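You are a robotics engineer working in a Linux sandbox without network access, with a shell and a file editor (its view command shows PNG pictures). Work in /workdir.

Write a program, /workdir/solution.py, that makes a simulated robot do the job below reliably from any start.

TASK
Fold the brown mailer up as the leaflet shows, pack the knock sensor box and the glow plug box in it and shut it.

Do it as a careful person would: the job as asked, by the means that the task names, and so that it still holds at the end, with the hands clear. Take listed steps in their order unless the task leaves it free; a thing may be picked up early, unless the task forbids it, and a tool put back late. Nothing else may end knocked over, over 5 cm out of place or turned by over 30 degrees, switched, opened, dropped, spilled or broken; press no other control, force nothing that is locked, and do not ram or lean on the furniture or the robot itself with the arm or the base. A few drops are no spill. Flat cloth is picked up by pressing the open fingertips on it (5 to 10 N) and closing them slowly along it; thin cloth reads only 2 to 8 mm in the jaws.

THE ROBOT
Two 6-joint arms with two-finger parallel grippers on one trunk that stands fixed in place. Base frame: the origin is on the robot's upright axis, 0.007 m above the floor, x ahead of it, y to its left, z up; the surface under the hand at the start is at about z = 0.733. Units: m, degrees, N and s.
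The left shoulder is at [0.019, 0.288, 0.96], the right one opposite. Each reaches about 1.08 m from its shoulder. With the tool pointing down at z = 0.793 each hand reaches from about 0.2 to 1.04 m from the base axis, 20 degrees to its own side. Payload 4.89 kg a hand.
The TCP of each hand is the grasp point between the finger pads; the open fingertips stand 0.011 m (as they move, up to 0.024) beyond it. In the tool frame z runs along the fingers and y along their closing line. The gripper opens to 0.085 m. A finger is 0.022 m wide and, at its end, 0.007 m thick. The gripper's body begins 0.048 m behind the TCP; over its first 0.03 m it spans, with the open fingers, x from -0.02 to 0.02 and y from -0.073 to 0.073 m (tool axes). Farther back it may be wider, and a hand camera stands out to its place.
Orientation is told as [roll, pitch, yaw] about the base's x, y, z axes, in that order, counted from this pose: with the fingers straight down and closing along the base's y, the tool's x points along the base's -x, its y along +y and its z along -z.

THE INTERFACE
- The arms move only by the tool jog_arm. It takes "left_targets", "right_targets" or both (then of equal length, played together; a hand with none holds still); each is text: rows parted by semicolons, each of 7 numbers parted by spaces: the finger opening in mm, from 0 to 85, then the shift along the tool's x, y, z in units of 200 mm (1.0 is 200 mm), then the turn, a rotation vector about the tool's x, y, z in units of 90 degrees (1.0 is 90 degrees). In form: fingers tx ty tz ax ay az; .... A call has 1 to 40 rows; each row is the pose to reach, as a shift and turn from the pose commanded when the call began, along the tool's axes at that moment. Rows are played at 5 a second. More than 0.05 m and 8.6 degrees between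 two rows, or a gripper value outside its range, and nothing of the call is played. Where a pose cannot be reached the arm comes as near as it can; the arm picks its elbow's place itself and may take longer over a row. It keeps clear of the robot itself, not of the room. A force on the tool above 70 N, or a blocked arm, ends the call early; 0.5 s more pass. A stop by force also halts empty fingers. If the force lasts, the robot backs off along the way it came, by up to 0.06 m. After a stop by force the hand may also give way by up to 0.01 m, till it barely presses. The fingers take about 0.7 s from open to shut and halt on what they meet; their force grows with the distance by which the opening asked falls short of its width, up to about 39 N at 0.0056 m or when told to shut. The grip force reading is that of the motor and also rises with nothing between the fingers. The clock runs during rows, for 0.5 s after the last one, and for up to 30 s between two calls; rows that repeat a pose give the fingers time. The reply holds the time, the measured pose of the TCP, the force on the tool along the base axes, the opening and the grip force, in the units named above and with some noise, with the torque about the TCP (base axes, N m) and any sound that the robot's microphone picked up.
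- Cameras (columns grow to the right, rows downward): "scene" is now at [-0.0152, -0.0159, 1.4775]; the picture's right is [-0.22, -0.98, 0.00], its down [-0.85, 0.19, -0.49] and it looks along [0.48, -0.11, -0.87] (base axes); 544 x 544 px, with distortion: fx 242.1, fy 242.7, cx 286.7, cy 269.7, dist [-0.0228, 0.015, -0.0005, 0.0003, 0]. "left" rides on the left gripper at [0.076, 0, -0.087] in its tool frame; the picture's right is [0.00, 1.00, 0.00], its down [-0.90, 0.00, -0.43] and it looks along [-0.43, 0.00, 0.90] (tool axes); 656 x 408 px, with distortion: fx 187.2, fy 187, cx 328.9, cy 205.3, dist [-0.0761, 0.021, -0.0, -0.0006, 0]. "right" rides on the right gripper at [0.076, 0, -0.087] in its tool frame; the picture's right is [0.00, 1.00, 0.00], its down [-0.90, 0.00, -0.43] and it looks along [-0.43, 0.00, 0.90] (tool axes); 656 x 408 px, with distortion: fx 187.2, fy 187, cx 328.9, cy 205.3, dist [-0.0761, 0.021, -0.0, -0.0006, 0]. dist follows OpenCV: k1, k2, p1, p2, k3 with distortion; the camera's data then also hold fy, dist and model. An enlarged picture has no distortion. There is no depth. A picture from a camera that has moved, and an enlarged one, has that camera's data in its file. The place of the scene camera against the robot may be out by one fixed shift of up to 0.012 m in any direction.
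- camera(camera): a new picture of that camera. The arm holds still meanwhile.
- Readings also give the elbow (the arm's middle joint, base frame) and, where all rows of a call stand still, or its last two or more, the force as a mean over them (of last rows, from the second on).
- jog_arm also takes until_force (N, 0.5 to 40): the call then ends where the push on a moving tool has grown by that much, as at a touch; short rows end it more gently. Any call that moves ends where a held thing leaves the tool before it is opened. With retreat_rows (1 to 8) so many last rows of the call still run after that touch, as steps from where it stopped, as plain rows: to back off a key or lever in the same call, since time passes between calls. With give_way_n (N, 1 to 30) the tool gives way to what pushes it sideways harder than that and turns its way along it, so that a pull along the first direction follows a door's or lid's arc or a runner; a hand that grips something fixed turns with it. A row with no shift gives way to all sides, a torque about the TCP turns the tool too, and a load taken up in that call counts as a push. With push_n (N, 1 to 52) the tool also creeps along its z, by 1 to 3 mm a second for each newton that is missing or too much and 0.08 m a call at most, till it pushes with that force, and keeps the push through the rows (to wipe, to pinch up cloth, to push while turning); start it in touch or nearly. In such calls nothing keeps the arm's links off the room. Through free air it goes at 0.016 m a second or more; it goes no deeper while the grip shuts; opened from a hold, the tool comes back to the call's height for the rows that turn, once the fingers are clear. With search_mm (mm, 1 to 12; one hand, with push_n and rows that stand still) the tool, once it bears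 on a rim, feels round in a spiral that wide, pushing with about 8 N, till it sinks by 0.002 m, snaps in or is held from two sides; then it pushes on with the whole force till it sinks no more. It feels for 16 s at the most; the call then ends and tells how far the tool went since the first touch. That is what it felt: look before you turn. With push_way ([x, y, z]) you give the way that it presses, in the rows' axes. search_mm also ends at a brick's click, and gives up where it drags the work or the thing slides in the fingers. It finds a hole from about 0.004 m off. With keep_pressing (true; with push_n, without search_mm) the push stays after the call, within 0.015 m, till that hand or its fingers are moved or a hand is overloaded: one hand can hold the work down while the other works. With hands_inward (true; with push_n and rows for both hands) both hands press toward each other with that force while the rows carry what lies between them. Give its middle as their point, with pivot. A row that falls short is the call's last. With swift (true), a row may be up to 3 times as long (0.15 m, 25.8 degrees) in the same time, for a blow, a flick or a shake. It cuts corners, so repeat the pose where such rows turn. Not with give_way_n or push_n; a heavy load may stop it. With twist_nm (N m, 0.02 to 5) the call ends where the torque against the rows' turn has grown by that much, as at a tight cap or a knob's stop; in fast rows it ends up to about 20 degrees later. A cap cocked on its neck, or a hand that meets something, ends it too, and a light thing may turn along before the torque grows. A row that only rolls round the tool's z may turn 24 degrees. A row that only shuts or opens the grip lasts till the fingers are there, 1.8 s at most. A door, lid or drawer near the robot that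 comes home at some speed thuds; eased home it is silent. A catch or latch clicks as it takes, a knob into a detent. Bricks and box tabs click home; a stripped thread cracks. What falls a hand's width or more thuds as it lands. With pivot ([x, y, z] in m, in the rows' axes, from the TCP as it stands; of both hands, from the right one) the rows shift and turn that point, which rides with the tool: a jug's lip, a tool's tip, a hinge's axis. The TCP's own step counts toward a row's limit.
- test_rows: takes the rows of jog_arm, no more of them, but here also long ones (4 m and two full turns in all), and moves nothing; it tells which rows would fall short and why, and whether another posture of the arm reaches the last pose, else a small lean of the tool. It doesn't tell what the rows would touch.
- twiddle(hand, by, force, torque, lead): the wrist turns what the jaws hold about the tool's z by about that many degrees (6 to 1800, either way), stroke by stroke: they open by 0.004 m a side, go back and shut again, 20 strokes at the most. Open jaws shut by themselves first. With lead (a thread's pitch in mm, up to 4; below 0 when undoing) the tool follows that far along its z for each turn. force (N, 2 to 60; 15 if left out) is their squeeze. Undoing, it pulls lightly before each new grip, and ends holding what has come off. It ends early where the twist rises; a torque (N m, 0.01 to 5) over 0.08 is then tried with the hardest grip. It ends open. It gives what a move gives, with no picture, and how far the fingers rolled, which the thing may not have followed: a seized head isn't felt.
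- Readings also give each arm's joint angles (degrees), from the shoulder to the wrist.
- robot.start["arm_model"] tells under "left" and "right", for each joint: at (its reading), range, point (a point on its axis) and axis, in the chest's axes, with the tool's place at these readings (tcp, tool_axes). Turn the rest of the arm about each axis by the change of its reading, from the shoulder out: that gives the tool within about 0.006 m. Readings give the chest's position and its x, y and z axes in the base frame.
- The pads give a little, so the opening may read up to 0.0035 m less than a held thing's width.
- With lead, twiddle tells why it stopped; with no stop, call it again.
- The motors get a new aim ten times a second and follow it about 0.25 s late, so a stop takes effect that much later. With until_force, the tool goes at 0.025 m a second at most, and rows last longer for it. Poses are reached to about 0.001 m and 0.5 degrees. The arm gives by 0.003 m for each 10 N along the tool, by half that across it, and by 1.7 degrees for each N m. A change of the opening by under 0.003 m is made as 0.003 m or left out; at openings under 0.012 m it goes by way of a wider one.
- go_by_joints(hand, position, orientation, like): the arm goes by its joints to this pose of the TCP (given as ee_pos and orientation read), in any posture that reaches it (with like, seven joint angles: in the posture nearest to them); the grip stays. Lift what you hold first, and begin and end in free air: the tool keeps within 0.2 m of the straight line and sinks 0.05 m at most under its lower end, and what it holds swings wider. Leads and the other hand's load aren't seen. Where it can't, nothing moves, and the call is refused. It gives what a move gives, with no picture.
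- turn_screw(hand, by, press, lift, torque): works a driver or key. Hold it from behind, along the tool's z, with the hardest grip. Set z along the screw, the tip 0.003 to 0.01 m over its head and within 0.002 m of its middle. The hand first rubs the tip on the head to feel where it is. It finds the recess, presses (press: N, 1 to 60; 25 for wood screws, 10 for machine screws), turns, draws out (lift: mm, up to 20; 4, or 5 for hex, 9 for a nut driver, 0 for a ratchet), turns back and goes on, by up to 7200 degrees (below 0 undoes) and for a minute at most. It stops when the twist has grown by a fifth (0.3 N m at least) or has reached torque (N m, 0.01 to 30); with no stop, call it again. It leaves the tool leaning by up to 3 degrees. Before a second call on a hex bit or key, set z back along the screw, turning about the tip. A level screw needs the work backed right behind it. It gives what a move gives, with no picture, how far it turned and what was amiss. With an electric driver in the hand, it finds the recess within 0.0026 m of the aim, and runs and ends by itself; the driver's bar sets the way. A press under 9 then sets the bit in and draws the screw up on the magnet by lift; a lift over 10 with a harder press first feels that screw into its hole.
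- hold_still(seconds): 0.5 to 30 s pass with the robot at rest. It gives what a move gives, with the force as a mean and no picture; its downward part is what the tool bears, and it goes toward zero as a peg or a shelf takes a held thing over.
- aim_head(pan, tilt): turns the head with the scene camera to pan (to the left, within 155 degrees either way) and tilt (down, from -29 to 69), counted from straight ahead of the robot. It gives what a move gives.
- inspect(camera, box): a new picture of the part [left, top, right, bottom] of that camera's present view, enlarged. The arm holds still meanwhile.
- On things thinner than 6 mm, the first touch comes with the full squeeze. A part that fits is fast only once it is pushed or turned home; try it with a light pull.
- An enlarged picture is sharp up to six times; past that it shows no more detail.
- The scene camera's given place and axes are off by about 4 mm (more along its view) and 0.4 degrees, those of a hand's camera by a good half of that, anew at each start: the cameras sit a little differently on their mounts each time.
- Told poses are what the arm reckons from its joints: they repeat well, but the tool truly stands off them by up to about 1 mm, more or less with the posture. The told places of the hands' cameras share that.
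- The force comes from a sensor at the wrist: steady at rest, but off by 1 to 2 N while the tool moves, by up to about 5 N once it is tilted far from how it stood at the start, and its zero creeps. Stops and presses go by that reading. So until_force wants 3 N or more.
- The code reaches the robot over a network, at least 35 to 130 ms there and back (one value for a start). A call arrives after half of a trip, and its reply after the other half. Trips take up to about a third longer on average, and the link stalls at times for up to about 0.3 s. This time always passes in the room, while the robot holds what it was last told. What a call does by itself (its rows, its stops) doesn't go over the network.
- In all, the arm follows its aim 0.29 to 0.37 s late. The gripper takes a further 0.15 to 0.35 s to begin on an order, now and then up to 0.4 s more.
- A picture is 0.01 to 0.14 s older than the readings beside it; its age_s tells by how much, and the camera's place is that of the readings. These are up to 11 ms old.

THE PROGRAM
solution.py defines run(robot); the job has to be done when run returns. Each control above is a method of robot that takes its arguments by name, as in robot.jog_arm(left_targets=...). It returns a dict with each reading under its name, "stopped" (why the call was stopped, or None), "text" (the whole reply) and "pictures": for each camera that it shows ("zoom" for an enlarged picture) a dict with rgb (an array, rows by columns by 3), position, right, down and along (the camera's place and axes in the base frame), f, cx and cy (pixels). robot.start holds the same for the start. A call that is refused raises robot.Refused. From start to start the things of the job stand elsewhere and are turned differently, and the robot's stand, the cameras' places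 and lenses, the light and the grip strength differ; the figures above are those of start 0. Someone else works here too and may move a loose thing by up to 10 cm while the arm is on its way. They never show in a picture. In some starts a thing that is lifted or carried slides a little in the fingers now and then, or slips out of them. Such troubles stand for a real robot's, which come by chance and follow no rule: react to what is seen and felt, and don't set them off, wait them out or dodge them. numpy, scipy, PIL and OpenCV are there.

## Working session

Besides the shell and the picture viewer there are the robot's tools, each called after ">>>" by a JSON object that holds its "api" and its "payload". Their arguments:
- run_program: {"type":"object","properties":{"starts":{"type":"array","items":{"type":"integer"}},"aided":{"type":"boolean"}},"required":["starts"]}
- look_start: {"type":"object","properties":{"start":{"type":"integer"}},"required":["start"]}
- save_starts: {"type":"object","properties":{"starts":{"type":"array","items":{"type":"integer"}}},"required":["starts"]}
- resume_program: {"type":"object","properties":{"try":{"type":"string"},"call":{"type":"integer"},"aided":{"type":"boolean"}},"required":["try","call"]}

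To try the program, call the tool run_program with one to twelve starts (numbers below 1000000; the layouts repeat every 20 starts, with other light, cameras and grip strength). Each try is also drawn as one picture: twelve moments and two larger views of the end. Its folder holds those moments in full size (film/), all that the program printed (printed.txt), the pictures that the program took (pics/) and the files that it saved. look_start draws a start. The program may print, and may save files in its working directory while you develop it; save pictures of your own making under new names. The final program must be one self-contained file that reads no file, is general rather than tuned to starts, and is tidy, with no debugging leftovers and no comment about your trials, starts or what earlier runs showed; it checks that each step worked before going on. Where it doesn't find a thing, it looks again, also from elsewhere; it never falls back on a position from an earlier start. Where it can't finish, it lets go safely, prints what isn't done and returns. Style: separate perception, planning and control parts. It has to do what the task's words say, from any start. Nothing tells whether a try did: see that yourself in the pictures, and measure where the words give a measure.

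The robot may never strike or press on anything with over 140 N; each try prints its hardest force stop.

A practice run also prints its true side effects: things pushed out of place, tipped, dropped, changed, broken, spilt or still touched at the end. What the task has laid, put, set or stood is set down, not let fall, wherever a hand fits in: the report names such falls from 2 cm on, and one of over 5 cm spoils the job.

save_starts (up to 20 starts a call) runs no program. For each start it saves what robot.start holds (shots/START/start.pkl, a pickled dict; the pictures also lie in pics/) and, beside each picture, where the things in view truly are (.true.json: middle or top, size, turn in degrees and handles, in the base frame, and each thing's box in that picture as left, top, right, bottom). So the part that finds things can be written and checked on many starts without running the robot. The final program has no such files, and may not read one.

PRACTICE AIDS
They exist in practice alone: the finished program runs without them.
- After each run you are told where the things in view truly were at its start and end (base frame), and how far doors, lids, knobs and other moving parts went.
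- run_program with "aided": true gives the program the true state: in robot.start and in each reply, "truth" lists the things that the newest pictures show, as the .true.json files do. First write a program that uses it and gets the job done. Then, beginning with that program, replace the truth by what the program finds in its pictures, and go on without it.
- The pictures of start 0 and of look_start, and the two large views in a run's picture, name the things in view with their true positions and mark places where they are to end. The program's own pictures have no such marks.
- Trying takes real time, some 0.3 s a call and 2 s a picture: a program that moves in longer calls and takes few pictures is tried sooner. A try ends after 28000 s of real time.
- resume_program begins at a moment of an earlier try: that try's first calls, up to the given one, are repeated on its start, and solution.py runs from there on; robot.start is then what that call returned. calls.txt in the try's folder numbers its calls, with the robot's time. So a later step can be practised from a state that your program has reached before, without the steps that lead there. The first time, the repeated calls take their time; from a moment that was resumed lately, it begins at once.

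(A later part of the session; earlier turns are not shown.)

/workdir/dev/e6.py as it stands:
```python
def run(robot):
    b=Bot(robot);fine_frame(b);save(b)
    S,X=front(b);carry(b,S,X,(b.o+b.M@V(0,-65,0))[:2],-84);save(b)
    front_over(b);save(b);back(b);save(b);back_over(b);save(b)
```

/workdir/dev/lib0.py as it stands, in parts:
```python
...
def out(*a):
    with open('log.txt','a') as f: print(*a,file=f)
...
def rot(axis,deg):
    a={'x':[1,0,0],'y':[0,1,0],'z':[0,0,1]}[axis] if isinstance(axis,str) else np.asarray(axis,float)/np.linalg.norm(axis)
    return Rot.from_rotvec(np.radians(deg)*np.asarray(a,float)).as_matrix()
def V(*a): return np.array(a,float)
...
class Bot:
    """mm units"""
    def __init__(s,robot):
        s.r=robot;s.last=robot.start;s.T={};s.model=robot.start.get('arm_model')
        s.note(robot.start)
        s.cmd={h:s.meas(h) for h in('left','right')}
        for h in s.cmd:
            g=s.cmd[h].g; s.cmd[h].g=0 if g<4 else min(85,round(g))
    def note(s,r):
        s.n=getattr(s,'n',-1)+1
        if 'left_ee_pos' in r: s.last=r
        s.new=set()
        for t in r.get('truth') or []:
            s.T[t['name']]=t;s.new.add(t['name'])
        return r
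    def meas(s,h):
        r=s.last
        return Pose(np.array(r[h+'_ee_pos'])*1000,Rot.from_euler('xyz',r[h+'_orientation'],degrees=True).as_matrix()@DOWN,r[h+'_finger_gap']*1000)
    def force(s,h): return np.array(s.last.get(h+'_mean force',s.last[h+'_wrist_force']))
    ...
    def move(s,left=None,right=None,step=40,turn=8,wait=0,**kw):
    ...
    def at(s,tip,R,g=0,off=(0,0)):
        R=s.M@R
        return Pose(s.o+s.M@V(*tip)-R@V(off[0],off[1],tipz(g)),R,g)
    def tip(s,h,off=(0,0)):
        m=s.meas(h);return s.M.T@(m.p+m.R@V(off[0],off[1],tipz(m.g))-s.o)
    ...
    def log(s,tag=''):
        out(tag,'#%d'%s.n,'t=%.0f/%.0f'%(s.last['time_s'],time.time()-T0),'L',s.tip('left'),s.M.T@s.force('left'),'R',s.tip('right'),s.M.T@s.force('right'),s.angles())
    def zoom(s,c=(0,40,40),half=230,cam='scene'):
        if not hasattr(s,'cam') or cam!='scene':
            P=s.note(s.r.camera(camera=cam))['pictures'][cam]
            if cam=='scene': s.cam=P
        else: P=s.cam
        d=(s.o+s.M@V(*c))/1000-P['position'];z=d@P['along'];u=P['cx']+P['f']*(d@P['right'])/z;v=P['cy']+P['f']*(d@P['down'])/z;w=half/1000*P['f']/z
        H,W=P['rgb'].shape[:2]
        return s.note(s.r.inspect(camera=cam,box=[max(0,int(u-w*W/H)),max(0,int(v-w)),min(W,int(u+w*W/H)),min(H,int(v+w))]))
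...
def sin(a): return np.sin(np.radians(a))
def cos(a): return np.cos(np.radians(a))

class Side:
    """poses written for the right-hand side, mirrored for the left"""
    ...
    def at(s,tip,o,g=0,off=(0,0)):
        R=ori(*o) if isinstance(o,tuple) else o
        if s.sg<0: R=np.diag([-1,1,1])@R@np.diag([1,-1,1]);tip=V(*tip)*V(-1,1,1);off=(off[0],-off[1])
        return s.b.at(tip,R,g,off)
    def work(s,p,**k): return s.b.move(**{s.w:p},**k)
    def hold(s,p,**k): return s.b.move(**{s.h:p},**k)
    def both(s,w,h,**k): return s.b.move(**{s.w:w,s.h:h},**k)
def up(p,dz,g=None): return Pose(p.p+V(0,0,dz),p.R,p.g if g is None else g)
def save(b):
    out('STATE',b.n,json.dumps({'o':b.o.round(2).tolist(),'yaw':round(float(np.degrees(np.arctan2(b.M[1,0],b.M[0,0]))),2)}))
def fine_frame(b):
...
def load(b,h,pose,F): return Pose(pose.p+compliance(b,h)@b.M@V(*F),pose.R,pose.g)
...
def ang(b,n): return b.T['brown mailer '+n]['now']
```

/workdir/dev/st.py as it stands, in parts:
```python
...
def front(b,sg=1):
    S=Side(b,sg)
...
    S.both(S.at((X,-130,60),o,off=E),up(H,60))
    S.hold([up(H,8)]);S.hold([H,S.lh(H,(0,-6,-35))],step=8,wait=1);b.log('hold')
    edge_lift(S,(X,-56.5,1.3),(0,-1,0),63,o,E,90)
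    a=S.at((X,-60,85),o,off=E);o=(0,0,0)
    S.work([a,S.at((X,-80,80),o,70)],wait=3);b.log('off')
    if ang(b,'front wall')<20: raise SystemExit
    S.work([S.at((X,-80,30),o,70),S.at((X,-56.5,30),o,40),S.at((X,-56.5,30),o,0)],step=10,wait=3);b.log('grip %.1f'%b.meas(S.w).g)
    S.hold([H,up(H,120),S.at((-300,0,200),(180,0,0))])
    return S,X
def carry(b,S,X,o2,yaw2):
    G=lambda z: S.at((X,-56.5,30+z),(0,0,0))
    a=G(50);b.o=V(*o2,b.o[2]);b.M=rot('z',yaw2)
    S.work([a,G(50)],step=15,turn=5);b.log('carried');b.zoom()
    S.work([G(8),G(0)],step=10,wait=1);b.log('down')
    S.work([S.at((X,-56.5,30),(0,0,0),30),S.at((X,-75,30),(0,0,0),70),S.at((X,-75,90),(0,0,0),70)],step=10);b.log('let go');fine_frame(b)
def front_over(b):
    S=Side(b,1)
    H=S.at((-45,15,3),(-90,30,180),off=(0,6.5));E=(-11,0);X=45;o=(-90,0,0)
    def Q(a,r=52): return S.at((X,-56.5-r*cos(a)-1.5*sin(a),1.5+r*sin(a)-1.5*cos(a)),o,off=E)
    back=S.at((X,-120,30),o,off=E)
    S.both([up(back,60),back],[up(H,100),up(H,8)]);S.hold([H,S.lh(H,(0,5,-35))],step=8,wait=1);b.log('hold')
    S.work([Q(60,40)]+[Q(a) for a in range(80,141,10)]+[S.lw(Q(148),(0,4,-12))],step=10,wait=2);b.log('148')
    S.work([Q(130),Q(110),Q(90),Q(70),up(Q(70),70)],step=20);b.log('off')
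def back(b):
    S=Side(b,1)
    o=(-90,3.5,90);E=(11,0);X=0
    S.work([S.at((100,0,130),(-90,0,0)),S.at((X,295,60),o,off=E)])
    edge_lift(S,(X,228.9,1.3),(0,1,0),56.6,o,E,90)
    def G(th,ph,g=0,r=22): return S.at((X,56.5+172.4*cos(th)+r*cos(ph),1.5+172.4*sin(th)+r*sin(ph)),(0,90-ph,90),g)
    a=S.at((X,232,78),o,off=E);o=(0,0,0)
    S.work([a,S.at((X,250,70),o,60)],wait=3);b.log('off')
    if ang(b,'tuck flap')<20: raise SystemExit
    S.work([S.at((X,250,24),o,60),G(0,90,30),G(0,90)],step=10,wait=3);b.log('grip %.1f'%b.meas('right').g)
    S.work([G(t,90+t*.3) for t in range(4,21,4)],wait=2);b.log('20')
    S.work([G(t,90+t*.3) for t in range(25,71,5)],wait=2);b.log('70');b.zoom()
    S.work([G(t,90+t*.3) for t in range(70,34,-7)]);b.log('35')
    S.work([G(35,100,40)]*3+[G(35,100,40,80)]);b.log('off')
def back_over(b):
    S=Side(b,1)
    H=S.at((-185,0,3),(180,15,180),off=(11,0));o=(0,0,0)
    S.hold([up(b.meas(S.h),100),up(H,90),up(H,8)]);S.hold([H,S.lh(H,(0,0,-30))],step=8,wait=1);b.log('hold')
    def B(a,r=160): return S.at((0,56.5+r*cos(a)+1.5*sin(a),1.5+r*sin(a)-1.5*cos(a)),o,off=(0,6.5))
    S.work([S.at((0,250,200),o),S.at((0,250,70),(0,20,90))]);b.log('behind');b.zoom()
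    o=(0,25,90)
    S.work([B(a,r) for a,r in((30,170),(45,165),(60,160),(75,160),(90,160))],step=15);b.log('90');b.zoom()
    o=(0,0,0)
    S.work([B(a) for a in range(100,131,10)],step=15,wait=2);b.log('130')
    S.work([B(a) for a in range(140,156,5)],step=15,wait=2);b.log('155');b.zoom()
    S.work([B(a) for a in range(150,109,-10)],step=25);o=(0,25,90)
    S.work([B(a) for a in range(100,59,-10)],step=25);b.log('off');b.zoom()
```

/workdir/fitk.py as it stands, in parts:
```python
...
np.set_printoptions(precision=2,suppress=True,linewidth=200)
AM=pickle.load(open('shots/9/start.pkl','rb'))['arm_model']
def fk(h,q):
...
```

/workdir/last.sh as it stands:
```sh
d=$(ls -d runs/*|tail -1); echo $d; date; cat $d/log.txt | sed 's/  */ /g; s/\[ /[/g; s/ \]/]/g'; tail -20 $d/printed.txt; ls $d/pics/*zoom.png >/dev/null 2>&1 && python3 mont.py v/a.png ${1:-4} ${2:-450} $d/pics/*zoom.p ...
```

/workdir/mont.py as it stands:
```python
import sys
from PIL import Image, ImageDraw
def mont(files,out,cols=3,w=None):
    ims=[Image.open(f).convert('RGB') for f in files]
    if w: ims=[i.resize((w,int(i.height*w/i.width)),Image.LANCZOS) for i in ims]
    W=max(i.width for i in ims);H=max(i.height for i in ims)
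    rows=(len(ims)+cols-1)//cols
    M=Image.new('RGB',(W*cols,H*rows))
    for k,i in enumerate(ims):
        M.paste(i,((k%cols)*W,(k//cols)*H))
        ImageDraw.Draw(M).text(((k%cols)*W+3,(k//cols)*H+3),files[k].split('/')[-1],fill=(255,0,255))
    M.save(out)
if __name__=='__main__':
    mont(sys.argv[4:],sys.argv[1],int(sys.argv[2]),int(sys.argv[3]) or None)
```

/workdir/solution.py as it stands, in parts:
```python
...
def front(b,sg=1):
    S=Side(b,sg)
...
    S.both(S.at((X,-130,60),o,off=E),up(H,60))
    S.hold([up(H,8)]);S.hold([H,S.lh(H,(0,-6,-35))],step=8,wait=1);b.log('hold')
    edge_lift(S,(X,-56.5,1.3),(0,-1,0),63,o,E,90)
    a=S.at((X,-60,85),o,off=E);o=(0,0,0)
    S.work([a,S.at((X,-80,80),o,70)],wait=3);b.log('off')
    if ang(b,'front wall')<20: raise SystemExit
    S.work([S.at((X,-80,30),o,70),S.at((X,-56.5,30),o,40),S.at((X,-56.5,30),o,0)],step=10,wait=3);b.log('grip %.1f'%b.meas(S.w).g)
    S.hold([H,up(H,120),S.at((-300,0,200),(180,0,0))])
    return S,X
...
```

```bash
cd /workdir && python3 - <<'E'
import pickle
d=pickle.load(open('shots/9/start.pkl','rb'))['arm_model']
am={h:{k:d[h][k].round(4).tolist() for k in('at','point','axis','tcp')} for h in d}
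s=open('dev/lib0.py').read()
s+="\nAM=%r\nAM={h:{k:np.array(v) for k,v in m.items()} for h,m in AM.items()}\n"%am
s=s.replace("robot.start.get('arm_model')","robot.start.get('arm_model') or AM")
s+='''
def press(S,H,F,h=None):
    b=S.b;h=h or S.h;F=S.m(F)
    b.move(**{h:[H,load(b,h,H,F*1.05)]},step=8,wait=2)
    for i in range(2):
        e=F+b.M.T@b.force(h)
        if np.linalg.norm(e)<4: break
        b.move(**{h:load(b,h,b.cmd[h],np.clip(e,-15,15)*1.15)},wait=2)
def restore(b,o,yaw):
    b.o=V(*o);b.M=rot('z',yaw)
'''
open('dev/lib0.py','w').write(s)
s=open('dev/st.py').read()
s=s.replace("S.hold([H,S.lh(H,(0,-6,-35))],step=8,wait=1)","press(S,H,(0,-7,-40))").replace("S.hold([H,S.lh(H,(0,5,-35))],step=8,wait=1)","press(S,H,(0,7,-42))").replace("S.hold([H,S.lh(H,(0,0,-30))],step=8,wait=1)","press(S,H,(0,0,-30))")
s=s.replace("[S.lw(Q(148),(0,4,-12))],step=10,wait=2);b.log('148')","[S.lw(Q(148),(0,4,-12))],step=10,wait=2);b.log('148');b.note(b.r.hold_still(seconds=10));b.log('10s')")
s=s.replace("E=(11,0);X=0","E=(11,0);X=-15").replace("a=S.at((X,232,78),o,off=E)","a=S.at((X,262,72),o,off=E)")
s=s.replace("""    S.work([S.at((X,-56.5,30),(0,0,0),30),S.at((X,-75,30),(0,0,0),70),S.at((X,-75,90),(0,0,0),70)],step=10);b.log('let go');fine_frame(b)""","""    H=S.at((-45,15,3),(-90,30,180),off=(0,6.5));S.hold([up(H,100),up(H,8)]);press(S,H,(0,7,-42))
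    S.work([S.at((X,-56.5,30),(0,0,0),70)]*2+[S.at((X,-75,30),(0,0,0),70),S.at((X,-75,90),(0,0,0),70)],step=20);b.log('let go');fine_frame(b)""")
s=s.replace("S.both([up(back,60),back],[up(H,100),up(H,8)]);press(S,H,(0,7,-42))","S.work([up(back,60),back])")
s=s.replace("b.log('grip %.1f'%b.meas('right').g)","b.log('grip %.1f'%b.meas('right').g)\n    if b.meas('right').g>6: raise SystemExit")
open('dev/st.py','w').write(s)
E
cat dev/lib0.py dev/st.py dev/e6.py > solution.py; python3 mock.py
```

```text
mock ok 90Traceback (most recent call last):
  File "<stdin>", line 3, in <module>
AttributeError: 'list' object has no attribute 'round'. Did you mean: 'count'?
```

>>> {"api": "run_program", "payload": {"starts": [9], "aided": true}}

```text
start 9: the program ran to its end; ended at 100 s after 41 calls; force stops 0; side effects: return box left inner is still touched; picture: runs/016_start9/film.png
truly, at the start (base frame, m): brown mailer middle [0.519, 0.032, 0.732], turned -81.0 degrees; knock sensor box middle [0.517, -0.268, 0.739], turned 13.0 degrees; brown mailer inside top [0.523, 0.033, 0.733], turned -81.0 degrees; glow plug box middle [0.469, 0.327, 0.741], turned 121.0 degrees; brown mailer right inner wall middle [0.547, -0.155, 0.732], turned to 0.0 degrees (shut 90.0, open 0.0); brown mailer right wall top middle [0.542, -0.121, 0.732], turned to 0.0 degrees (shut 90.0, open 0.0); brown mailer left lid wing middle [0.676, 0.158, 0.732], turned to 0.0 degrees (shut 90.0, open 0.0); brown mailer right back ear middle [0.621, -0.064, 0.732], turned to 0.0 degrees (shut 90.0, open 0.0); brown mailer right outer wall middle [0.537, -0.087, 0.732], turned to -0.0 degrees (shut 90.0, open 0.0); brown mailer left back ear middle [0.588, 0.154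, 0.732], turned to 0.0 degrees (shut 90.0, open 0.0); brown mailer right lid wing middle [0.707, -0.041, 0.732], turned to 0.0 degrees (shut 90.0, open 0.0); brown mailer right front ear middle [0.45, -0.09, 0.732], turned to -0.0 degrees (shut 90.0, open 0.0); brown mailer left inner wall middle [0.49, 0.219, 0.732], turned to 0.0 degrees (shut 90.0, open 0.0); brown mailer left wall top middle [0.495, 0.185, 0.732], turned to 0.0 degrees (shut 90.0, open 0.0); leaflet middle [0.922, 0.088, 0.863], turned -89.0 degrees; brown mailer lid middle [0.691, 0.058, 0.732], turned to -0.0 degrees (shut 90.0, open 0.0)
truly, at the end (base frame, m): brown mailer middle [0.474, 0.026, 0.732], turned -84.0 degrees; knock sensor box middle [0.517, -0.268, 0.739], turned 13.0 degrees; brown mailer inside top [0.478, 0.026, 0.733], turned -84.0 degrees; glow plug box middle [0.469, 0.327, 0.741], turned 121.0 degrees; brown mailer left inner wall middle [0.455, 0.214, 0.732], turned to 0.3 degrees (shut 90.0, open 0.0); brown mailer left wall top middle [0.458, 0.18, 0.732], turned to -0.2 degrees (shut 90.0, open 0.0); brown mailer left outer wall middle [0.462, 0.145, 0.732], turned to -0.0 degrees (shut 90.0, open 0.0); brown mailer left front ear middle [0.395, 0.128, 0.76], turned to -9.7 degrees (shut 90.0, open 0.0); brown mailer left back ear middle [0.549, 0.144, 0.732], turned to 0.0 degrees (shut 90.0, open 0.0); brown mailer lid middle [0.648, 0.043, 0.732], turned to 0.2 degrees (shut 90.0, open 0.0); brown mailer tuck flap middle [0.72, 0.051, 0.754], turned to 50.1 degrees (shut 90.0, open 0.0); brown mailer back wall middle [0.562, 0.035, 0.732], turned to -0.0 degrees (shut 90.0, open 0.0); brown mailer right lid wing middle [0.658, -0.056, 0.732], turned to 0.0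 degrees (shut 90.0, open 0.0); brown mailer left lid wing middle [0.638, 0.143, 0.732], turned to 0.0 degrees (shut 90.0, open 0.0); brown mailer front wall middle [0.41, 0.019, 0.762], turned to 74.9 degrees (shut 90.0, open 0.0); brown mailer right back ear middle [0.572, -0.075, 0.732], turned to 0.0 degrees (shut 90.0, open 0.0)
truly, parts that move: brown mailer right inner wall turns from 90 (shut) to 0 (open) degrees: 0 at the start, 0 to 0 on the way, -0 at the end; brown mailer right wall top turns from 90 (shut) to 0 (open) degrees: 0 at the start, 0 to 0 on the way, -0 at the end; brown mailer left lid wing turns from 90 (shut) to 0 (open) degrees: 0 at the start, 0 to 0 on the way, 0 at the end; brown mailer right back ear turns from 90 (shut) to 0 (open) degrees: 0 at the start, 0 to 0 on the way, 0 at the end; brown mailer right outer wall turns from 90 (shut) to 0 (open) degrees: -0 at the start, -0 to 0.1 on the way, 0 at the end; brown mailer left back ear turns from 90 (shut) to 0 (open) degrees: 0 at the start, 0 to 0 on the way, 0 at the end; brown mailer right lid wing turns from 90 (shut) to 0 (open) degrees: 0 at the start, 0 to 0 on the way, 0 at the end; brown mailer right front ear turns from 90 (shut) to 0 (open) degrees: -0 at the start, -27.1 to -0 on the way, -9.7 at the end
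```

```bash
cd /workdir && sh last.sh 3 500
```

```text
runs/016_start9
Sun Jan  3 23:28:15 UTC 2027
STATE 0 {"o": [518.6, 32.06, 730.0], "yaw": -81.3}
hold #3 t=6/6 L [-11.5 39.9 8.] [-0.7 1.6 36.5] R [30. -141.3 59.5] [-0.2 0. -0.1] | [0.1 0.4 2.] -81.0 0
table #4 t=8/9 L [-11.5 39.9 8.] [-0.2 1.5 36.6] R [29.7 -140.3 0.8] [0.9 -0.7 4.1] | [0.1 0.4 2.] -81.0 0
edge #5 t=10/12 L [-11.5 39.8 8.] [-0.2 1.7 36.] R [30.3 -130. 0.9] [-0.7 -9. 2.9] | [0.1 0.4 2.] -81.0 0
 hinge [30. -56. 1.4]
lifted #6 t=15/23 L [-11.5 40.1 8.] [-0.2 2.3 36.] R [30.5 -66.8 63.5] [2.5 -3.2 9.5] fw=90 | [0.1 0.4 2.] -81.0 0
off #7 t=19/29 L [-11.4 40. 8.] [-0.2 1.8 36.3] R [29.4 -80.2 80.5] [-0.1 0.2 0.2] fw=44 | [0.1 0.4 2.] -81.0 0
grip 2.7 #8 t=22/35 L [-11.4 40. 8.] [-0.2 1.6 36.5] R [29.8 -56.4 29.3] [0.4 0.9 -0.2] fw=89 | [0.1 0.4 2.] -81.0 0
carried #10 t=27/48 L [-302.1 50.7 200.4] [-0.4 0.3 -0.1] R [29.7 -56.3 79.6] [0.3 0.5 0.1] bw=4 fw=76 | [0.1 -1.4 39.] -84.0 13
down #13 t=30/54 L [-302.1 50.7 200.4] [-0.2 0.3 -0.4] R [29.4 -56.6 30.6] [0.4 -0.1 1.2] bw=1 fw=89 | [0.2 -0.4 3.] -84.0 1
let go #14 t=32/57 L [-302.1 50.7 200.4] [-0.5 0.6 -0.5] R [29.9 -75.3 90.5] [-0.2 0.1 -0.4] fw=50 | [-0.3 23.8 2.] -84.0 0
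STATE 14 {"o": [478.4, 24.6, 730.0], "yaw": -83.58}
hold #16 t=38/63 L [-39.1 14.7 3.4] [1. -3.3 26.1] R [44.7 -131.5 30.2] [-0.1 0. 0.4] fw=50 | [-0.3 0.6 2.] -84.0 0
148 #17 t=42/72 L [-39.1 14.7 3.4] [1.1 -2.5 25.5] R [44.8 -24.5 30.5] [1.5 -8.6 14.9] fw=147 lfe=-27 rfe=-27 | [-0.3 0.6 2.] -84.0 0
off #18 t=44/76 L [-39.1 14.8 3.4] [0.9 -2.9 25.5] R [45. -86.8 120.4] [-0.1 0.1 -0.5] fw=75 lfe=-10 rfe=-10 | [-0.3 0.6 2.] -84.0 0
STATE 18 {"o": [478.4, 24.6, 730.0], "yaw": -83.58}
table #20 t=49/84 L [-39.1 14.8 3.4] [1. -3. 25.7] R [-0.2 305.2 0.7] [0.2 -0.7 5.3] fw=75 lfe=-10 tf=1 | [-0.3 0.6 2.] -84.0 0
edge #21 t=51/87 L [-39.5 14.4 3.4] [-0.4 -4.8 26.6] R [-0.4 296.5 0.6] [0.7 11.6 1.7] fw=75 lfe=-10 tf=1 | [-0.4 -0.4 2.] -84.0 0
 hinge [0. 228.9 1.3]
lifted #22 t=56/98 L [-41.1 12.3 3.4] [-6.2 -10.6 28.5] R [-0.3 238.1 52.3] [0.5 3.2 1.2] fw=75 lfe=-10 l=1 tf=88 | [-1.9 -4.2 2.] -84.0 0
off #23 t=60/106 L [-40.9 12.4 3.4] [-5.9 -10.3 27.9] R [-0.6 249.6 70.7] [-1.3 1.6 0.7] bw=2 fw=75 lfe=-10 l=6 tf=92 | [-1.9 -4.2 2.] -84.0 0
grip 34.6 #24 t=68/120 L [-40.8 12.5 3.5] [-5.5 -9.9 27.7] R [0.1 229.3 26.3] [-0.5 1.8 2.8] fw=75 lfe=-10 tf=79 | [-1.9 -4.2 2.] -84.0 0
20 #25 t=70/123 L [-40.8 12.6 3.5] [-5.5 -9.7 27.7] R [-0.1 215.8 83.7] [0.3 0.7 -0.7] bw=11 fw=75 lfe=-10 l=9 tf=66 | [-1.9 -4.2 2.] -84.0 0
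70 #26 t=73/128 L [-40.8 12.6 3.5] [-5.4 -9.4 27.6] R [0.3 107.2 185.] [0.7 0. 0.1] fw=75 lfe=-10 rfe=-10 | [-1.9 -4.2 2.] -84.0 0
35 #28 t=75/132 L [-40.7 12.7 3.5] [-4.6 -10.2 28.] R [-0.3 193.5 123.7] [0.1 -0.1 0.] fw=75 lfe=-10 tf=50 | [-1.9 -4.2 2.] -84.0 0
off #29 t=77/135 L [-40.7 12.7 3.5] [-4.8 -9. 27.] R [0.1 183.5 178.7] [-0.1 0.1 0.] fw=75 lfe=-10 rfe=-10 | [-1.9 -4.2 2.] -84.0 0
STATE 29 {"o": [478.4, 24.6, 730.0], "yaw": -83.58}
hold #31 t=83/141 L [-174. -0.3 5.1] [0. -1.5 27.4] R [0.2 184.4 179.] [0.5 -0.2 0.1] fw=75 lfe=-10 tf=50 | [-1.9 -4.2 2.] -84.0 0
behind #32 t=85/144 L [-174. -0.2 5.1] [0.6 -1.9 28.1] R [0.1 250.6 70.8] [-0.6 -0.2 0.9] fw=75 lfe=-10 tf=50 | [-1.9 -4.2 2.] -84.0 0
90 #34 t=89/150 L [-174. -0.2 5.1] [-0. -1.2 27.2] R [-0.5 64.9 158.7] [-0.3 -0.2 0.6] fw=75 lfe=-10 | [-1.9 -4.2 2.] -84.0 0
130 #36 t=92/155 L [-174. -0.2 5.1] [0.1 -1.5 27.6] R [-0.2 -38.4 125.1] [-0.1 -0.1 0.1] fw=75 lfe=-10 rfe=-10 | [-1.9 -4.2 2.] -84.0 0
155 #37 t=94/158 L [-174. -0.2 5.1] [0.1 -1.5 27.6] R [0.2 -80.8 70.2] [-0. 0. 0.2] fw=75 lfe=-10 rfe=-10 | [-1.9 -4.2 2.] -84.0 0
off #40 t=99/166 L [-174. -0.2 5.1] [0.2 -1.6 27.8] R [0. 143.9 136.3] [-0.4 -0.9 0.5] fw=75 lfe=-10 tf=50 | [-1.9 -4.2 2.] -84.0 0
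STATE 41 {"o": [478.4, 24.6, 730.0], "yaw": -83.58}
```

```bash
cd /workdir && cat > build.sh <<'E'
cat dev/lib0.py dev/st.py "$@" > solution.py; python3 mock.py || { echo 'syntax error here' > solution.py; echo BUILD FAILED; }
E
echo 'syntax error here' > solution.py; python3 - <<'E' && sh build.sh dev/e6.py
import pickle,numpy as np
d=pickle.load(open('shots/9/start.pkl','rb'))['arm_model']
am={h:{k:np.round(d[h][k],4).tolist() for k in('at','point','axis','tcp')} for h in d}
s=open('dev/lib0.py').read()
s+="\nAM=%r\nAM={h:{k:np.array(v) for k,v in m.items()} for h,m in AM.items()}\n"%am
s=s.replace("robot.start.get('arm_model')","robot.start.get('arm_model') or AM")
s+='''
def press(S,H,F,h=None):
    b=S.b;h=h or S.h;F=S.m(F)
    b.move(**{h:[H,load(b,h,H,F*1.05)]},step=8,wait=2)
    for i in range(2):
        e=F+b.M.T@b.force(h)
        if np.linalg.norm(e)<4: break
        b.move(**{h:load(b,h,b.cmd[h],np.clip(e,-15,15)*1.15)},wait=2)
def restore(b,o,yaw):
    b.o=V(*o);b.M=rot('z',yaw)
def _log(s,tag=''):
    t=''
    if not hasattr(s,'seen'): s.seen={}
    for h in('left','right'):
        p,f=s.tip(h),s.M.T@s.force(h);o=s.seen.get(h)
        if o is None or np.abs(p-o[0]).max()>.8 or np.abs(f-o[1]).max()>2.5:
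            s.seen[h]=(p,f);t+=' %s(%.1f %.1f %.1f)'%(h[0].upper(),*p)+('F(%.0f %.0f %.0f)'%tuple(f) if np.abs(f).max()>1 else '')
    m=s.T['brown mailer'];c=s.M.T@(np.array(m['centre'])*1000-s.o)
    for k,v in [(''.join(w[0] for w in n.split()[2:]),x['now']) for n,x in sorted(s.T.items()) if 'now' in x and n.startswith('brown')]+[('x',c[0]),('y',c[1]),('z',c[2]-2),('yaw',m['yaw']),('tilt',m['tilt'])]:
        if abs(v-s.seen.get(k,0))>=1: s.seen[k]=v;t+=' %s=%.0f'%(k,v)
    out(tag,'#%d'%s.n+t)
Bot.log=_log
'''
open('dev/lib0.py','w').write(s)
s=open('dev/st.py').read()
s=s.replace("S.hold([H,S.lh(H,(0,-6,-35))],step=8,wait=1)","press(S,H,(0,-7,-40))").replace("S.hold([H,S.lh(H,(0,5,-35))],step=8,wait=1)","press(S,H,(0,7,-42))").replace("S.hold([H,S.lh(H,(0,0,-30))],step=8,wait=1)","press(S,H,(0,0,-30))")
s=s.replace("[S.lw(Q(148),(0,4,-12))],step=10,wait=2);b.log('148')","[S.lw(Q(148),(0,4,-12))],step=10,wait=2);b.log('148');b.note(b.r.hold_still(seconds=10));b.log('10s')")
s=s.replace("E=(11,0);X=0","E=(11,0);X=-15").replace("a=S.at((X,232,78),o,off=E)","a=S.at((X,262,72),o,off=E)")
s=s.replace("""    S.work([S.at((X,-56.5,30),(0,0,0),30),S.at((X,-75,30),(0,0,0),70),S.at((X,-75,90),(0,0,0),70)],step=10);b.log('let go');fine_frame(b)""","""    H=S.at((-45,15,3),(-90,30,180),off=(0,6.5));S.hold([up(H,100),up(H,8)]);press(S,H,(0,7,-42))
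    S.work([S.at((X,-56.5,30),(0,0,0),70)]*2+[S.at((X,-75,30),(0,0,0),70),S.at((X,-75,90),(0,0,0),70)],step=20);b.log('let go');fine_frame(b)""")
s=s.replace("S.both([up(back,60),back],[up(H,100),up(H,8)]);press(S,H,(0,7,-42))","S.work([up(back,60),back])")
s=s.replace("b.log('grip %.1f'%b.meas('right').g)","b.log('grip %.1f'%b.meas('right').g)\n    if b.meas('right').g>6: raise SystemExit")
open('dev/st.py','w').write(s)
E
```

```text
mock ok 101
```

>>> {"api": "resume_program", "payload": {"try": "016_start9", "call": 1, "aided": true}}

```text
start 9: the program ran to its end; ended at 112 s after 45 calls; force stops 0; side effects: return box left inner is still touched; picture: runs/017_start9/film.png
truly, at the start (base frame, m): brown mailer middle [0.519, 0.032, 0.732], turned -81.0 degrees; knock sensor box middle [0.517, -0.268, 0.739], turned 13.0 degrees; brown mailer inside top [0.523, 0.033, 0.733], turned -81.0 degrees; glow plug box middle [0.469, 0.327, 0.741], turned 121.0 degrees; brown mailer right inner wall middle [0.547, -0.155, 0.732], turned to 0.0 degrees (shut 90.0, open 0.0); brown mailer right wall top middle [0.542, -0.121, 0.732], turned to 0.0 degrees (shut 90.0, open 0.0); brown mailer left lid wing middle [0.676, 0.158, 0.732], turned to 0.0 degrees (shut 90.0, open 0.0); brown mailer right back ear middle [0.621, -0.064, 0.732], turned to 0.0 degrees (shut 90.0, open 0.0); brown mailer right outer wall middle [0.537, -0.087, 0.732], turned to -0.0 degrees (shut 90.0, open 0.0); brown mailer left back ear middle [0.588, 0.154, 0.732], turned to 0.0 degrees (shut 90.0, open 0.0); brown mailer right lid wing middle [0.707, -0.041, 0.732], turned to 0.0 degrees (shut 90.0, open 0.0); brown mailer right front ear middle [0.45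, -0.09, 0.732], turned to -0.0 degrees (shut 90.0, open 0.0); brown mailer left inner wall middle [0.49, 0.219, 0.732], turned to 0.0 degrees (shut 90.0, open 0.0); brown mailer left wall top middle [0.495, 0.185, 0.732], turned to 0.0 degrees (shut 90.0, open 0.0); leaflet middle [0.922, 0.088, 0.863], turned -89.0 degrees; brown mailer lid middle [0.691, 0.058, 0.732], turned to -0.0 degrees (shut 90.0, open 0.0)
truly, at the end (base frame, m): brown mailer middle [0.451, 0.023, 0.732], turned -85.0 degrees; knock sensor box middle [0.517, -0.268, 0.739], turned 13.0 degrees; brown mailer inside top [0.455, 0.023, 0.733], turned -85.0 degrees; glow plug box middle [0.469, 0.327, 0.741], turned 121.0 degrees; brown mailer left inner wall middle [0.435, 0.211, 0.732], turned to 0.4 degrees (shut 90.0, open 0.0); brown mailer left wall top middle [0.438, 0.177, 0.732], turned to -0.3 degrees (shut 90.0, open 0.0); brown mailer left outer wall middle [0.441, 0.142, 0.732], turned to 0.0 degrees (shut 90.0, open 0.0); brown mailer lid middle [0.537, 0.03, 0.845], turned to 15.0 degrees (shut 90.0, open 0.0); brown mailer tuck flap middle [0.524, 0.029, 0.92], turned to 48.1 degrees (shut 90.0, open 0.0); brown mailer left front ear middle [0.377, 0.126, 0.762], turned to -18.2 degrees (shut 90.0, open 0.0); brown mailer left back ear middle [0.51, 0.138, 0.76], turned to -1.0 degrees (shut 90.0, open 0.0); brown mailer left lid wing middle [0.528, 0.13, 0.845], turned to 0.0 degrees (shut 90.0, open 0.0); brown mailer right lid wing middle [0.545, -0.07, 0.845], turned to 0.0 degrees (shut 90.0, open 0.0); brown mailer back wall middle [0.519, 0.028, 0.761], turned to 68.3 degrees (shut 90.0, open 0.0); brown mailer front wall middle [0.393, 0.018, 0.763], turned to 88.3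 degrees (shut 90.0, open 0.0); brown mailer right back ear middle [0.527, -0.081, 0.76], turned to -1.0 degrees (shut 90.0, open 0.0)
truly, parts that move: brown mailer right inner wall turns from 90 (shut) to 0 (open) degrees: 0 at the start, 0 to 0 on the way, -0 at the end; brown mailer right wall top turns from 90 (shut) to 0 (open) degrees: 0 at the start, 0 to 0 on the way, 0 at the end; brown mailer left lid wing turns from 90 (shut) to 0 (open) degrees: 0 at the start, 0 to 0 on the way, 0 at the end; brown mailer right back ear turns from 90 (shut) to 0 (open) degrees: 0 at the start, -1 to 0.1 on the way, -1 at the end; brown mailer right outer wall turns from 90 (shut) to 0 (open) degrees: -0 at the start, -0 to 0.1 on the way, 0.1 at the end; brown mailer left back ear turns from 90 (shut) to 0 (open) degrees: 0 at the start, -1 to 0.1 on the way, -1 at the end; brown mailer right lid wing turns from 90 (shut) to 0 (open) degrees: 0 at the start, 0 to 0 on the way, 0 at the end; brown mailer right front ear turns from 90 (shut) to 0 (open) degrees: -0 at the start, -36.7 to -0 on the way, -18.2 at the end
```

```bash
cd /workdir && sh last.sh 3 500
```

```text
runs/017_start9
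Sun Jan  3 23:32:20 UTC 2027
STATE 0 {"o": [518.6, 32.0, 730.0], "yaw": -81.3}
hold #4 L(-12.5 39.2 7.6)F(-2 9 40) R(29.8 -141.2 59.3) yaw=-81
table #5 R(29.6 -139.8 0.8)F(0 -1 4)
edge #6 R(29.8 -130.2 0.8)F(-0 -9 1)
 hinge [30. -56.2 1.5]
lifted #7 R(29.9 -67.2 63.5)F(-1 -3 7) fw=90
off #8 R(30.2 -79.9 81.0) fw=44
grip 2.7 #9 R(30.1 -56.7 29.7)F(-1 -1 0) fw=90
carried #11 L(-302.8 50.5 199.5) R(29.7 -56.2 80.5) bw=4 fw=76 y=-1 z=37 yaw=-84 tilt=13
down #14 R(29.4 -56.0 30.3)F(-0 0 1) bw=0 fw=89 y=1 z=0 tilt=0
let go #18 L(-39.3 14.8 3.3)F(-1 -7 44) R(30.3 -74.4 90.6) fw=51
STATE 18 {"o": [455.0, 22.4, 730.0], "yaw": -84.17}
hold #19 R(44.9 -130.9 29.9)
148 #20 R(44.7 -24.2 30.5)F(2 -9 15) fw=147 lfe=-28 rfe=-28
10s #21 R(44.7 -23.3 29.2)F(1 -6 9) fw=149 lfe=-37 rfe=-37
off #22 R(45.0 -86.6 119.5) fw=88 lfe=-18 rfe=-18
STATE 22 {"o": [455.0, 22.4, 730.0], "yaw": -84.17}
table #24 R(-15.2 305.9 0.9)F(-0 -0 2)
edge #25 R(-16.0 296.9 1.3)F(0 11 0)
 hinge [-15. 229.3 1.6]
lifted #26 L(-40.2 13.4 3.4)F(-4 -10 44) R(-15.1 239.5 53.8)F(1 3 2) tf=90 y=-2
off #27 R(-15.5 250.7 72.1) tf=44
grip 2.7 #28 R(-15.4 227.9 25.4)F(0 -3 2) tf=89
20 #29 R(-15.2 215.2 82.6)F(0 -3 -2) bw=14 l=10 tf=72
70 #30 R(-15.5 107.4 185.0)F(-4 1 -3) bw=64 tf=38 yaw=-85
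35 #32 R(-14.9 193.3 122.9)F(0 -2 -0) bw=32 l=4 tf=65
off #33 R(-15.1 183.9 180.0) bw=25 l=0 tf=48
STATE 33 {"o": [455.0, 22.4, 730.0], "yaw": -84.17}
hold #35 L(-174.9 -1.2 5.2)F(-3 -2 30) yaw=-84
behind #36 R(-0.4 250.6 71.4)
90 #38 R(0.4 64.7 159.8)F(1 1 2) bw=68 l=31 tf=49 x=-1 y=-4 yaw=-85
130 #40 R(0.4 -37.9 125.5) bw=112 l=27
155 #41 R(-0.1 -79.0 73.4)F(1 3 6) bw=135 l=29
off #44 L(-174.8 -1.4 5.2)F(-0 -2 32) R(0.3 143.7 137.5) bw=68 lbe=-1 l=15 rbe=-1
STATE 45 {"o": [455.0, 22.4, 730.0], "yaw": -84.17}
```

```bash
cd /workdir && sed -n 17,22p runs/017*/calls.txt | cut -c1-100; cat > dev/e7.py <<'E'
def run(robot):
    b=Bot(robot);restore(b,[455.0, 22.4, 730.0],-84.17)
    S=Side(b,1);E=(-11,0);X=45;o=(-90,0,0)
    def Q(a,r=52): return S.at((X,-56.5-r*cos(a)-1.5*sin(a),1.5+r*sin(a)-1.5*cos(a)),o,off=E)
    back=S.at((X,-115,35),o,off=E);S.work([up(back,60),back])
    for A,T in((110,0),(110,2),(110,5),(110,15),(110,30),(130,15)):
        S.work([Q(a) for a in range(80,A+1,10)],step=15)
        if T: b.note(robot.hold_still(seconds=T))
        b.log((A,T));S.work([Q(90),back],step=25);b.log('off')
    b.note(robot.hold_still(seconds=20));b.log('later')
E
sh build.sh dev/e7.py
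```

```text
17 37.3 s jog_arm
18 38.7 s jog_arm
19 41.4 s jog_arm
20 44.9 s jog_arm
21 49.1 s jog_arm
22 59.7 s hold_still
mock ok 24
```

>>> {"api": "resume_program", "payload": {"try": "017_start9", "call": 19, "aided": true}}

```text
start 9: the program ran to its end; ended at 157 s after 19 calls; force stops 0; side effects: return box is still touched; picture: runs/018_start9/film.png
truly, at the start (base frame, m): brown mailer middle [0.519, 0.032, 0.732], turned -81.0 degrees; knock sensor box middle [0.517, -0.268, 0.739], turned 13.0 degrees; brown mailer inside top [0.523, 0.033, 0.733], turned -81.0 degrees; glow plug box middle [0.469, 0.327, 0.741], turned 121.0 degrees; brown mailer right inner wall middle [0.547, -0.155, 0.732], turned to 0.0 degrees (shut 90.0, open 0.0); brown mailer right wall top middle [0.542, -0.121, 0.732], turned to 0.0 degrees (shut 90.0, open 0.0); brown mailer left lid wing middle [0.676, 0.158, 0.732], turned to 0.0 degrees (shut 90.0, open 0.0); brown mailer right back ear middle [0.621, -0.064, 0.732], turned to 0.0 degrees (shut 90.0, open 0.0); brown mailer right outer wall middle [0.537, -0.087, 0.732], turned to -0.0 degrees (shut 90.0, open 0.0); brown mailer left back ear middle [0.588, 0.154, 0.732], turned to 0.0 degrees (shut 90.0, open 0.0); brown mailer right lid wing middle [0.707, -0.041, 0.732], turned to 0.0 degrees (shut 90.0, open 0.0); brown mailer right front ear middle [0.45, -0.09, 0.732], turned to -0.0 degrees (shut 90.0, open 0.0); brown mailer left inner wall middle [0.49, 0.219, 0.732], turned to 0.0 degrees (shut 90.0, open 0.0); brown mailer left wall top middle [0.495, 0.185, 0.732], turned to 0.0 degrees (shut 90.0, open 0.0); leaflet middle [0.922, 0.088, 0.863], turned -89.0 degrees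; brown mailer lid middle [0.691, 0.058, 0.732], turned to -0.0 degrees (shut 90.0, open 0.0)
truly, at the end (base frame, m): brown mailer middle [0.456, 0.022, 0.732], turned -84.0 degrees; knock sensor box middle [0.517, -0.268, 0.739], turned 13.0 degrees; brown mailer inside top [0.46, 0.023, 0.733], turned -84.0 degrees; glow plug box middle [0.469, 0.327, 0.741], turned 121.0 degrees; brown mailer left outer wall middle [0.444, 0.142, 0.732], turned to 0.1 degrees (shut 90.0, open 0.0); brown mailer front wall middle [0.392, 0.016, 0.762], turned to 76.3 degrees (shut 90.0, open 0.0); brown mailer back wall middle [0.544, 0.031, 0.732], turned to -0.0 degrees (shut 90.0, open 0.0); brown mailer right front ear middle [0.404, -0.093, 0.761], turned to 0.0 degrees (shut 90.0, open 0.0); brown mailer left back ear middle [0.531, 0.141, 0.732], turned to 0.0 degrees (shut 90.0, open 0.0); brown mailer left front ear middle [0.381, 0.125, 0.761], turned to 0.0 degrees (shut 90.0, open 0.0); brown mailer left wall top middle [0.44, 0.176, 0.732], turned to -0.0 degrees (shut 90.0, open 0.0); brown mailer left inner wall middle [0.437, 0.211, 0.732], turned to -0.0 degrees (shut 90.0, open 0.0); brown mailer right outer wall middle [0.468, -0.097, 0.732], turned to 0.0 degrees (shut 90.0, open 0.0); brown mailer left lid wing middle [0.62, 0.14, 0.732], turned to 0.0 degrees (shut 90.0, open 0.0); brown mailer lid middle [0.629, 0.04, 0.732], turned to 0.2 degrees (shut 90.0, open 0.0); brown mailer right wall top middle [0.472, -0.132, 0.732], turned to -0.0 degrees (shut 90.0, open 0.0)
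truly, parts that move: brown mailer right inner wall turns from 90 (shut) to 0 (open) degrees: 0 at the start, 0 to 0 on the way, -0 at the end; brown mailer right wall top turns from 90 (shut) to 0 (open) degrees: 0 at the start, 0 to 0 on the way, -0 at the end; brown mailer left lid wing turns from 90 (shut) to 0 (open) degrees: 0 at the start, 0 to 0 on the way, 0 at the end; brown mailer right back ear turns from 90 (shut) to 0 (open) degrees: 0 at the start, 0 to 0 on the way, 0 at the end; brown mailer right outer wall turns from 90 (shut) to 0 (open) degrees: -0 at the start, -0 to -0 on the way, 0 at the end; brown mailer left back ear turns from 90 (shut) to 0 (open) degrees: 0 at the start, 0 to 0 on the way, 0 at the end; brown mailer right lid wing turns from 90 (shut) to 0 (open) degrees: 0 at the start, 0 to 0 on the way, 0 at the end; brown mailer right front ear turns from 90 (shut) to 0 (open) degrees: -0 at the start, -0 to -0 on the way, 0 at the end
```

```bash
cd /workdir && sh last.sh 3 500
```

```text
runs/018_start9
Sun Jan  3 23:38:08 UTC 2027
(110, 0) #2 L(-39.0 14.4 3.5)F(-0 -6 43) R(45.0 -51.4 50.4)F(-1 -3 -0) fw=109 yaw=-84
off #3 R(44.8 -126.3 34.6) fw=55
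(110, 2) #5 R(44.7 -51.8 50.6)F(-1 -3 0) fw=109
off #6 R(44.5 -126.2 35.0) fw=61
(110, 5) #8 R(44.9 -52.0 50.5)F(-0 -3 0) fw=109
off #9 R(45.3 -126.1 34.4) fw=63
(110, 15) #11 R(44.7 -51.4 50.6)F(0 -2 2) fw=109
off #12 R(44.3 -126.4 34.5) fw=64
(110, 30) #14 R(45.2 -52.1 50.7)F(-0 -2 1) fw=108
off #15 R(44.7 -126.6 34.7) fw=64
(130, 15) #17 L(-39.1 15.2 3.3)F(-0 -4 43) R(45.3 -35.7 42.5)F(-0 -1 2) fw=129
off #18 R(45.0 -126.3 34.7) fw=76
later #19
```

```bash
cd /workdir
cat > dev/st.py <<'E'
Z=V(0,0,1)
def dwell(b,t=5): b.note(b.r.hold_still(seconds=t))
def edge_lift(S,hinge,u,r,o,E,end,N=13):
    b=S.b;hinge=V(*hinge);u=V(*u)
    def P(a,r): return S.at(hinge+r*(cos(a)*u+sin(a)*Z),o,off=E)
    S.work([up(P(0,r+9),8),S.lw(P(0,r+9),-3*Z)],wait=1)
    hinge[2]=S.tip(E)[2]
    S.work(S.lw(P(0,r),-10*u-2.5*Z),step=5,wait=2);b.log('edge')
    hinge+=u*((S.tip(E)-hinge)@u-r)
    def L(a):
        e=cos(a)*u+sin(a)*Z;t=cos(a)*Z-sin(a)*u
        return S.lw(P(a,r),-np.interp(a,[30,90],[N,8])*e+np.interp(a,[0,12,30,90],[0,250,250,150])/r*t)
    S.work([L(a) for a in np.r_[0,2,4,7,10,np.arange(15,end+1,5)]],wait=1);b.log('lifted')
def front(b,sg=1):
    S=Side(b,sg)
    H=S.at((-20,45,3),(150,30,150),off=(11,0));o=(-90,3.5,-90);E=(-11,0);X=30
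    S.both(S.at((X,-130,60),o,off=E),up(H,60))
    S.hold([up(H,8)]);press(S,H,(0,-7,-40))
    edge_lift(S,(X,-56.5,1.3),(0,-1,0),63,o,E,90)
    def Q(a,r=52): return S.at((X,-56.5-r*cos(a)-1.5*sin(a),1.5+r*sin(a)-1.5*cos(a)),o,off=E)
    back=S.at((X,-125,20),o,off=E)
    S.work([S.at((X,-85,75),o,off=E),up(back,45),back]);b.log('off')
    if ang(b,'front wall')<20: raise SystemExit
    S.work([Q(60,30),Q(80,45)]+[Q(a) for a in range(90,141,10)]+[S.lw(Q(148),(0,4,-11))],step=12);dwell(b,6);b.log('148')
    o=(0,0,0)
    S.work([Q(130),Q(110),Q(90),Q(70),up(Q(70),40)],step=20,turn=8);b.log('off')
    S.work([S.at((X,-57,90),o,50),S.at((X,-57,35),o,50),S.at((X,-56.5,30),o,0)],step=20,wait=3);b.log('grip %.1f'%b.meas(S.w).g)
    S.hold([H,up(H,120),S.at((-300,0,200),(180,0,0))])
    return S,X
def carry(b,S,X,o2,yaw2):
    G=lambda z,g=0,t=0: S.at((X,-56.5,30+z),(0,t,-90),g)
    a=G(45,t=12);b.o=V(*o2,b.o[2]);b.M=rot('z',yaw2)
    S.work([a,G(45,t=12)],step=15,turn=5);b.log('carried')
    S.work([G(8),G(0)],step=10,wait=1);b.log('down')
    S.work([G(0,40),G(0,40),G(70,40)],step=20);b.log('let go');fine_frame(b)
def back(b):
    S=Side(b,1)
    o=(-90,3.5,90);E=(11,0);X=-10
    H=S.at((-35,-24,3),(-90,30,180),off=(0,6.5))
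    S.both([S.at((100,100,130),(-90,0,0)),S.at((X,295,60),o,off=E)],[b.cmd[S.h],up(H,100)]);S.hold(up(H,8));press(S,H,(0,7,-45))
    edge_lift(S,(X,228.9,1.3),(0,1,0),56.6,o,E,90)
    def G(bw,l,ph,g=0,r=22): return S.at((X,56.5+63*cos(bw)+109.4*cos(bw+l)+r*cos(ph),1.5+63*sin(bw)+109.4*sin(bw+l)+r*sin(ph)),(0,90-ph,90),g)
    a=S.at((X,262,72),o,off=E);o=(0,0,0)
    S.work([a,S.at((X,250,70),o,60)],wait=1);b.log('off')
    if ang(b,'tuck flap')<20: raise SystemExit
    fine_frame(b)
    S.work([S.at((X,250,24),o,60),G(0,0,90,30),G(0,0,90)],step=10,wait=3);b.log('grip %.1f'%b.meas('right').g)
    if b.meas('right').g>6: raise SystemExit
    save(b)
    S.work([G(t,0,90+t*.3) for t in range(5,86,5)]);dwell(b,3);b.log('85')
    S.work([G(t,0,t+30) for t in range(85,29,-11)],wait=2);b.log('30')
    S.work([G(30-l*.65,l,60) for l in(-20,-30,-40)],step=2,wait=2);b.log('buckle')
    S.work([G(30-l*.8,l,60) for l in(-50,-60,-70)],step=4,wait=2);b.log('buckle')
    S.work([G(t,-70,np.interp(t,[86,148],[60,78])) for t in range(90,131,5)],wait=2);b.log('130');b.zoom()
    S.work([G(140,-70,75),S.lw(G(148,-70,78),(0,-3,-20))],step=5,wait=2);b.log('148');dwell(b,5);b.log('148');b.zoom()
    S.work([G(t,l,t+l+5) for t,l in((130,-65),(110,-55),(86,-42))],step=12,wait=2);b.log('rest')
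    S.work([G(86,-42,50,40)]*3+[G(86,-42,50,40,70)]);b.log('off');b.zoom()
E
cat > dev/e6.py <<'E'
def run(robot):
    b=Bot(robot);fine_frame(b);save(b)
    S,X=front(b);carry(b,S,X,(b.o+b.M@V(0,-65,0))[:2],-86);save(b)
    back(b);save(b)
E
sed -i 's/    o=(0,0,0)\n    S.work(\[Q(130)/XX/' dev/st.py; python3 - <<'E'
s=open('dev/st.py').read()
s=s.replace("""    o=(0,0,0)
    S.work([Q(130),Q(110),Q(90),Q(70),up(Q(70),40)],step=20,turn=8);b.log('off')
""","""    S.work([Q(130),Q(110),Q(90),Q(70),up(Q(70),40)],step=20,turn=8);b.log('off');o=(0,0,0)
""")
open('dev/st.py','w').write(s)
E
sh build.sh dev/e6.py
```

```text
mock ok 86
```

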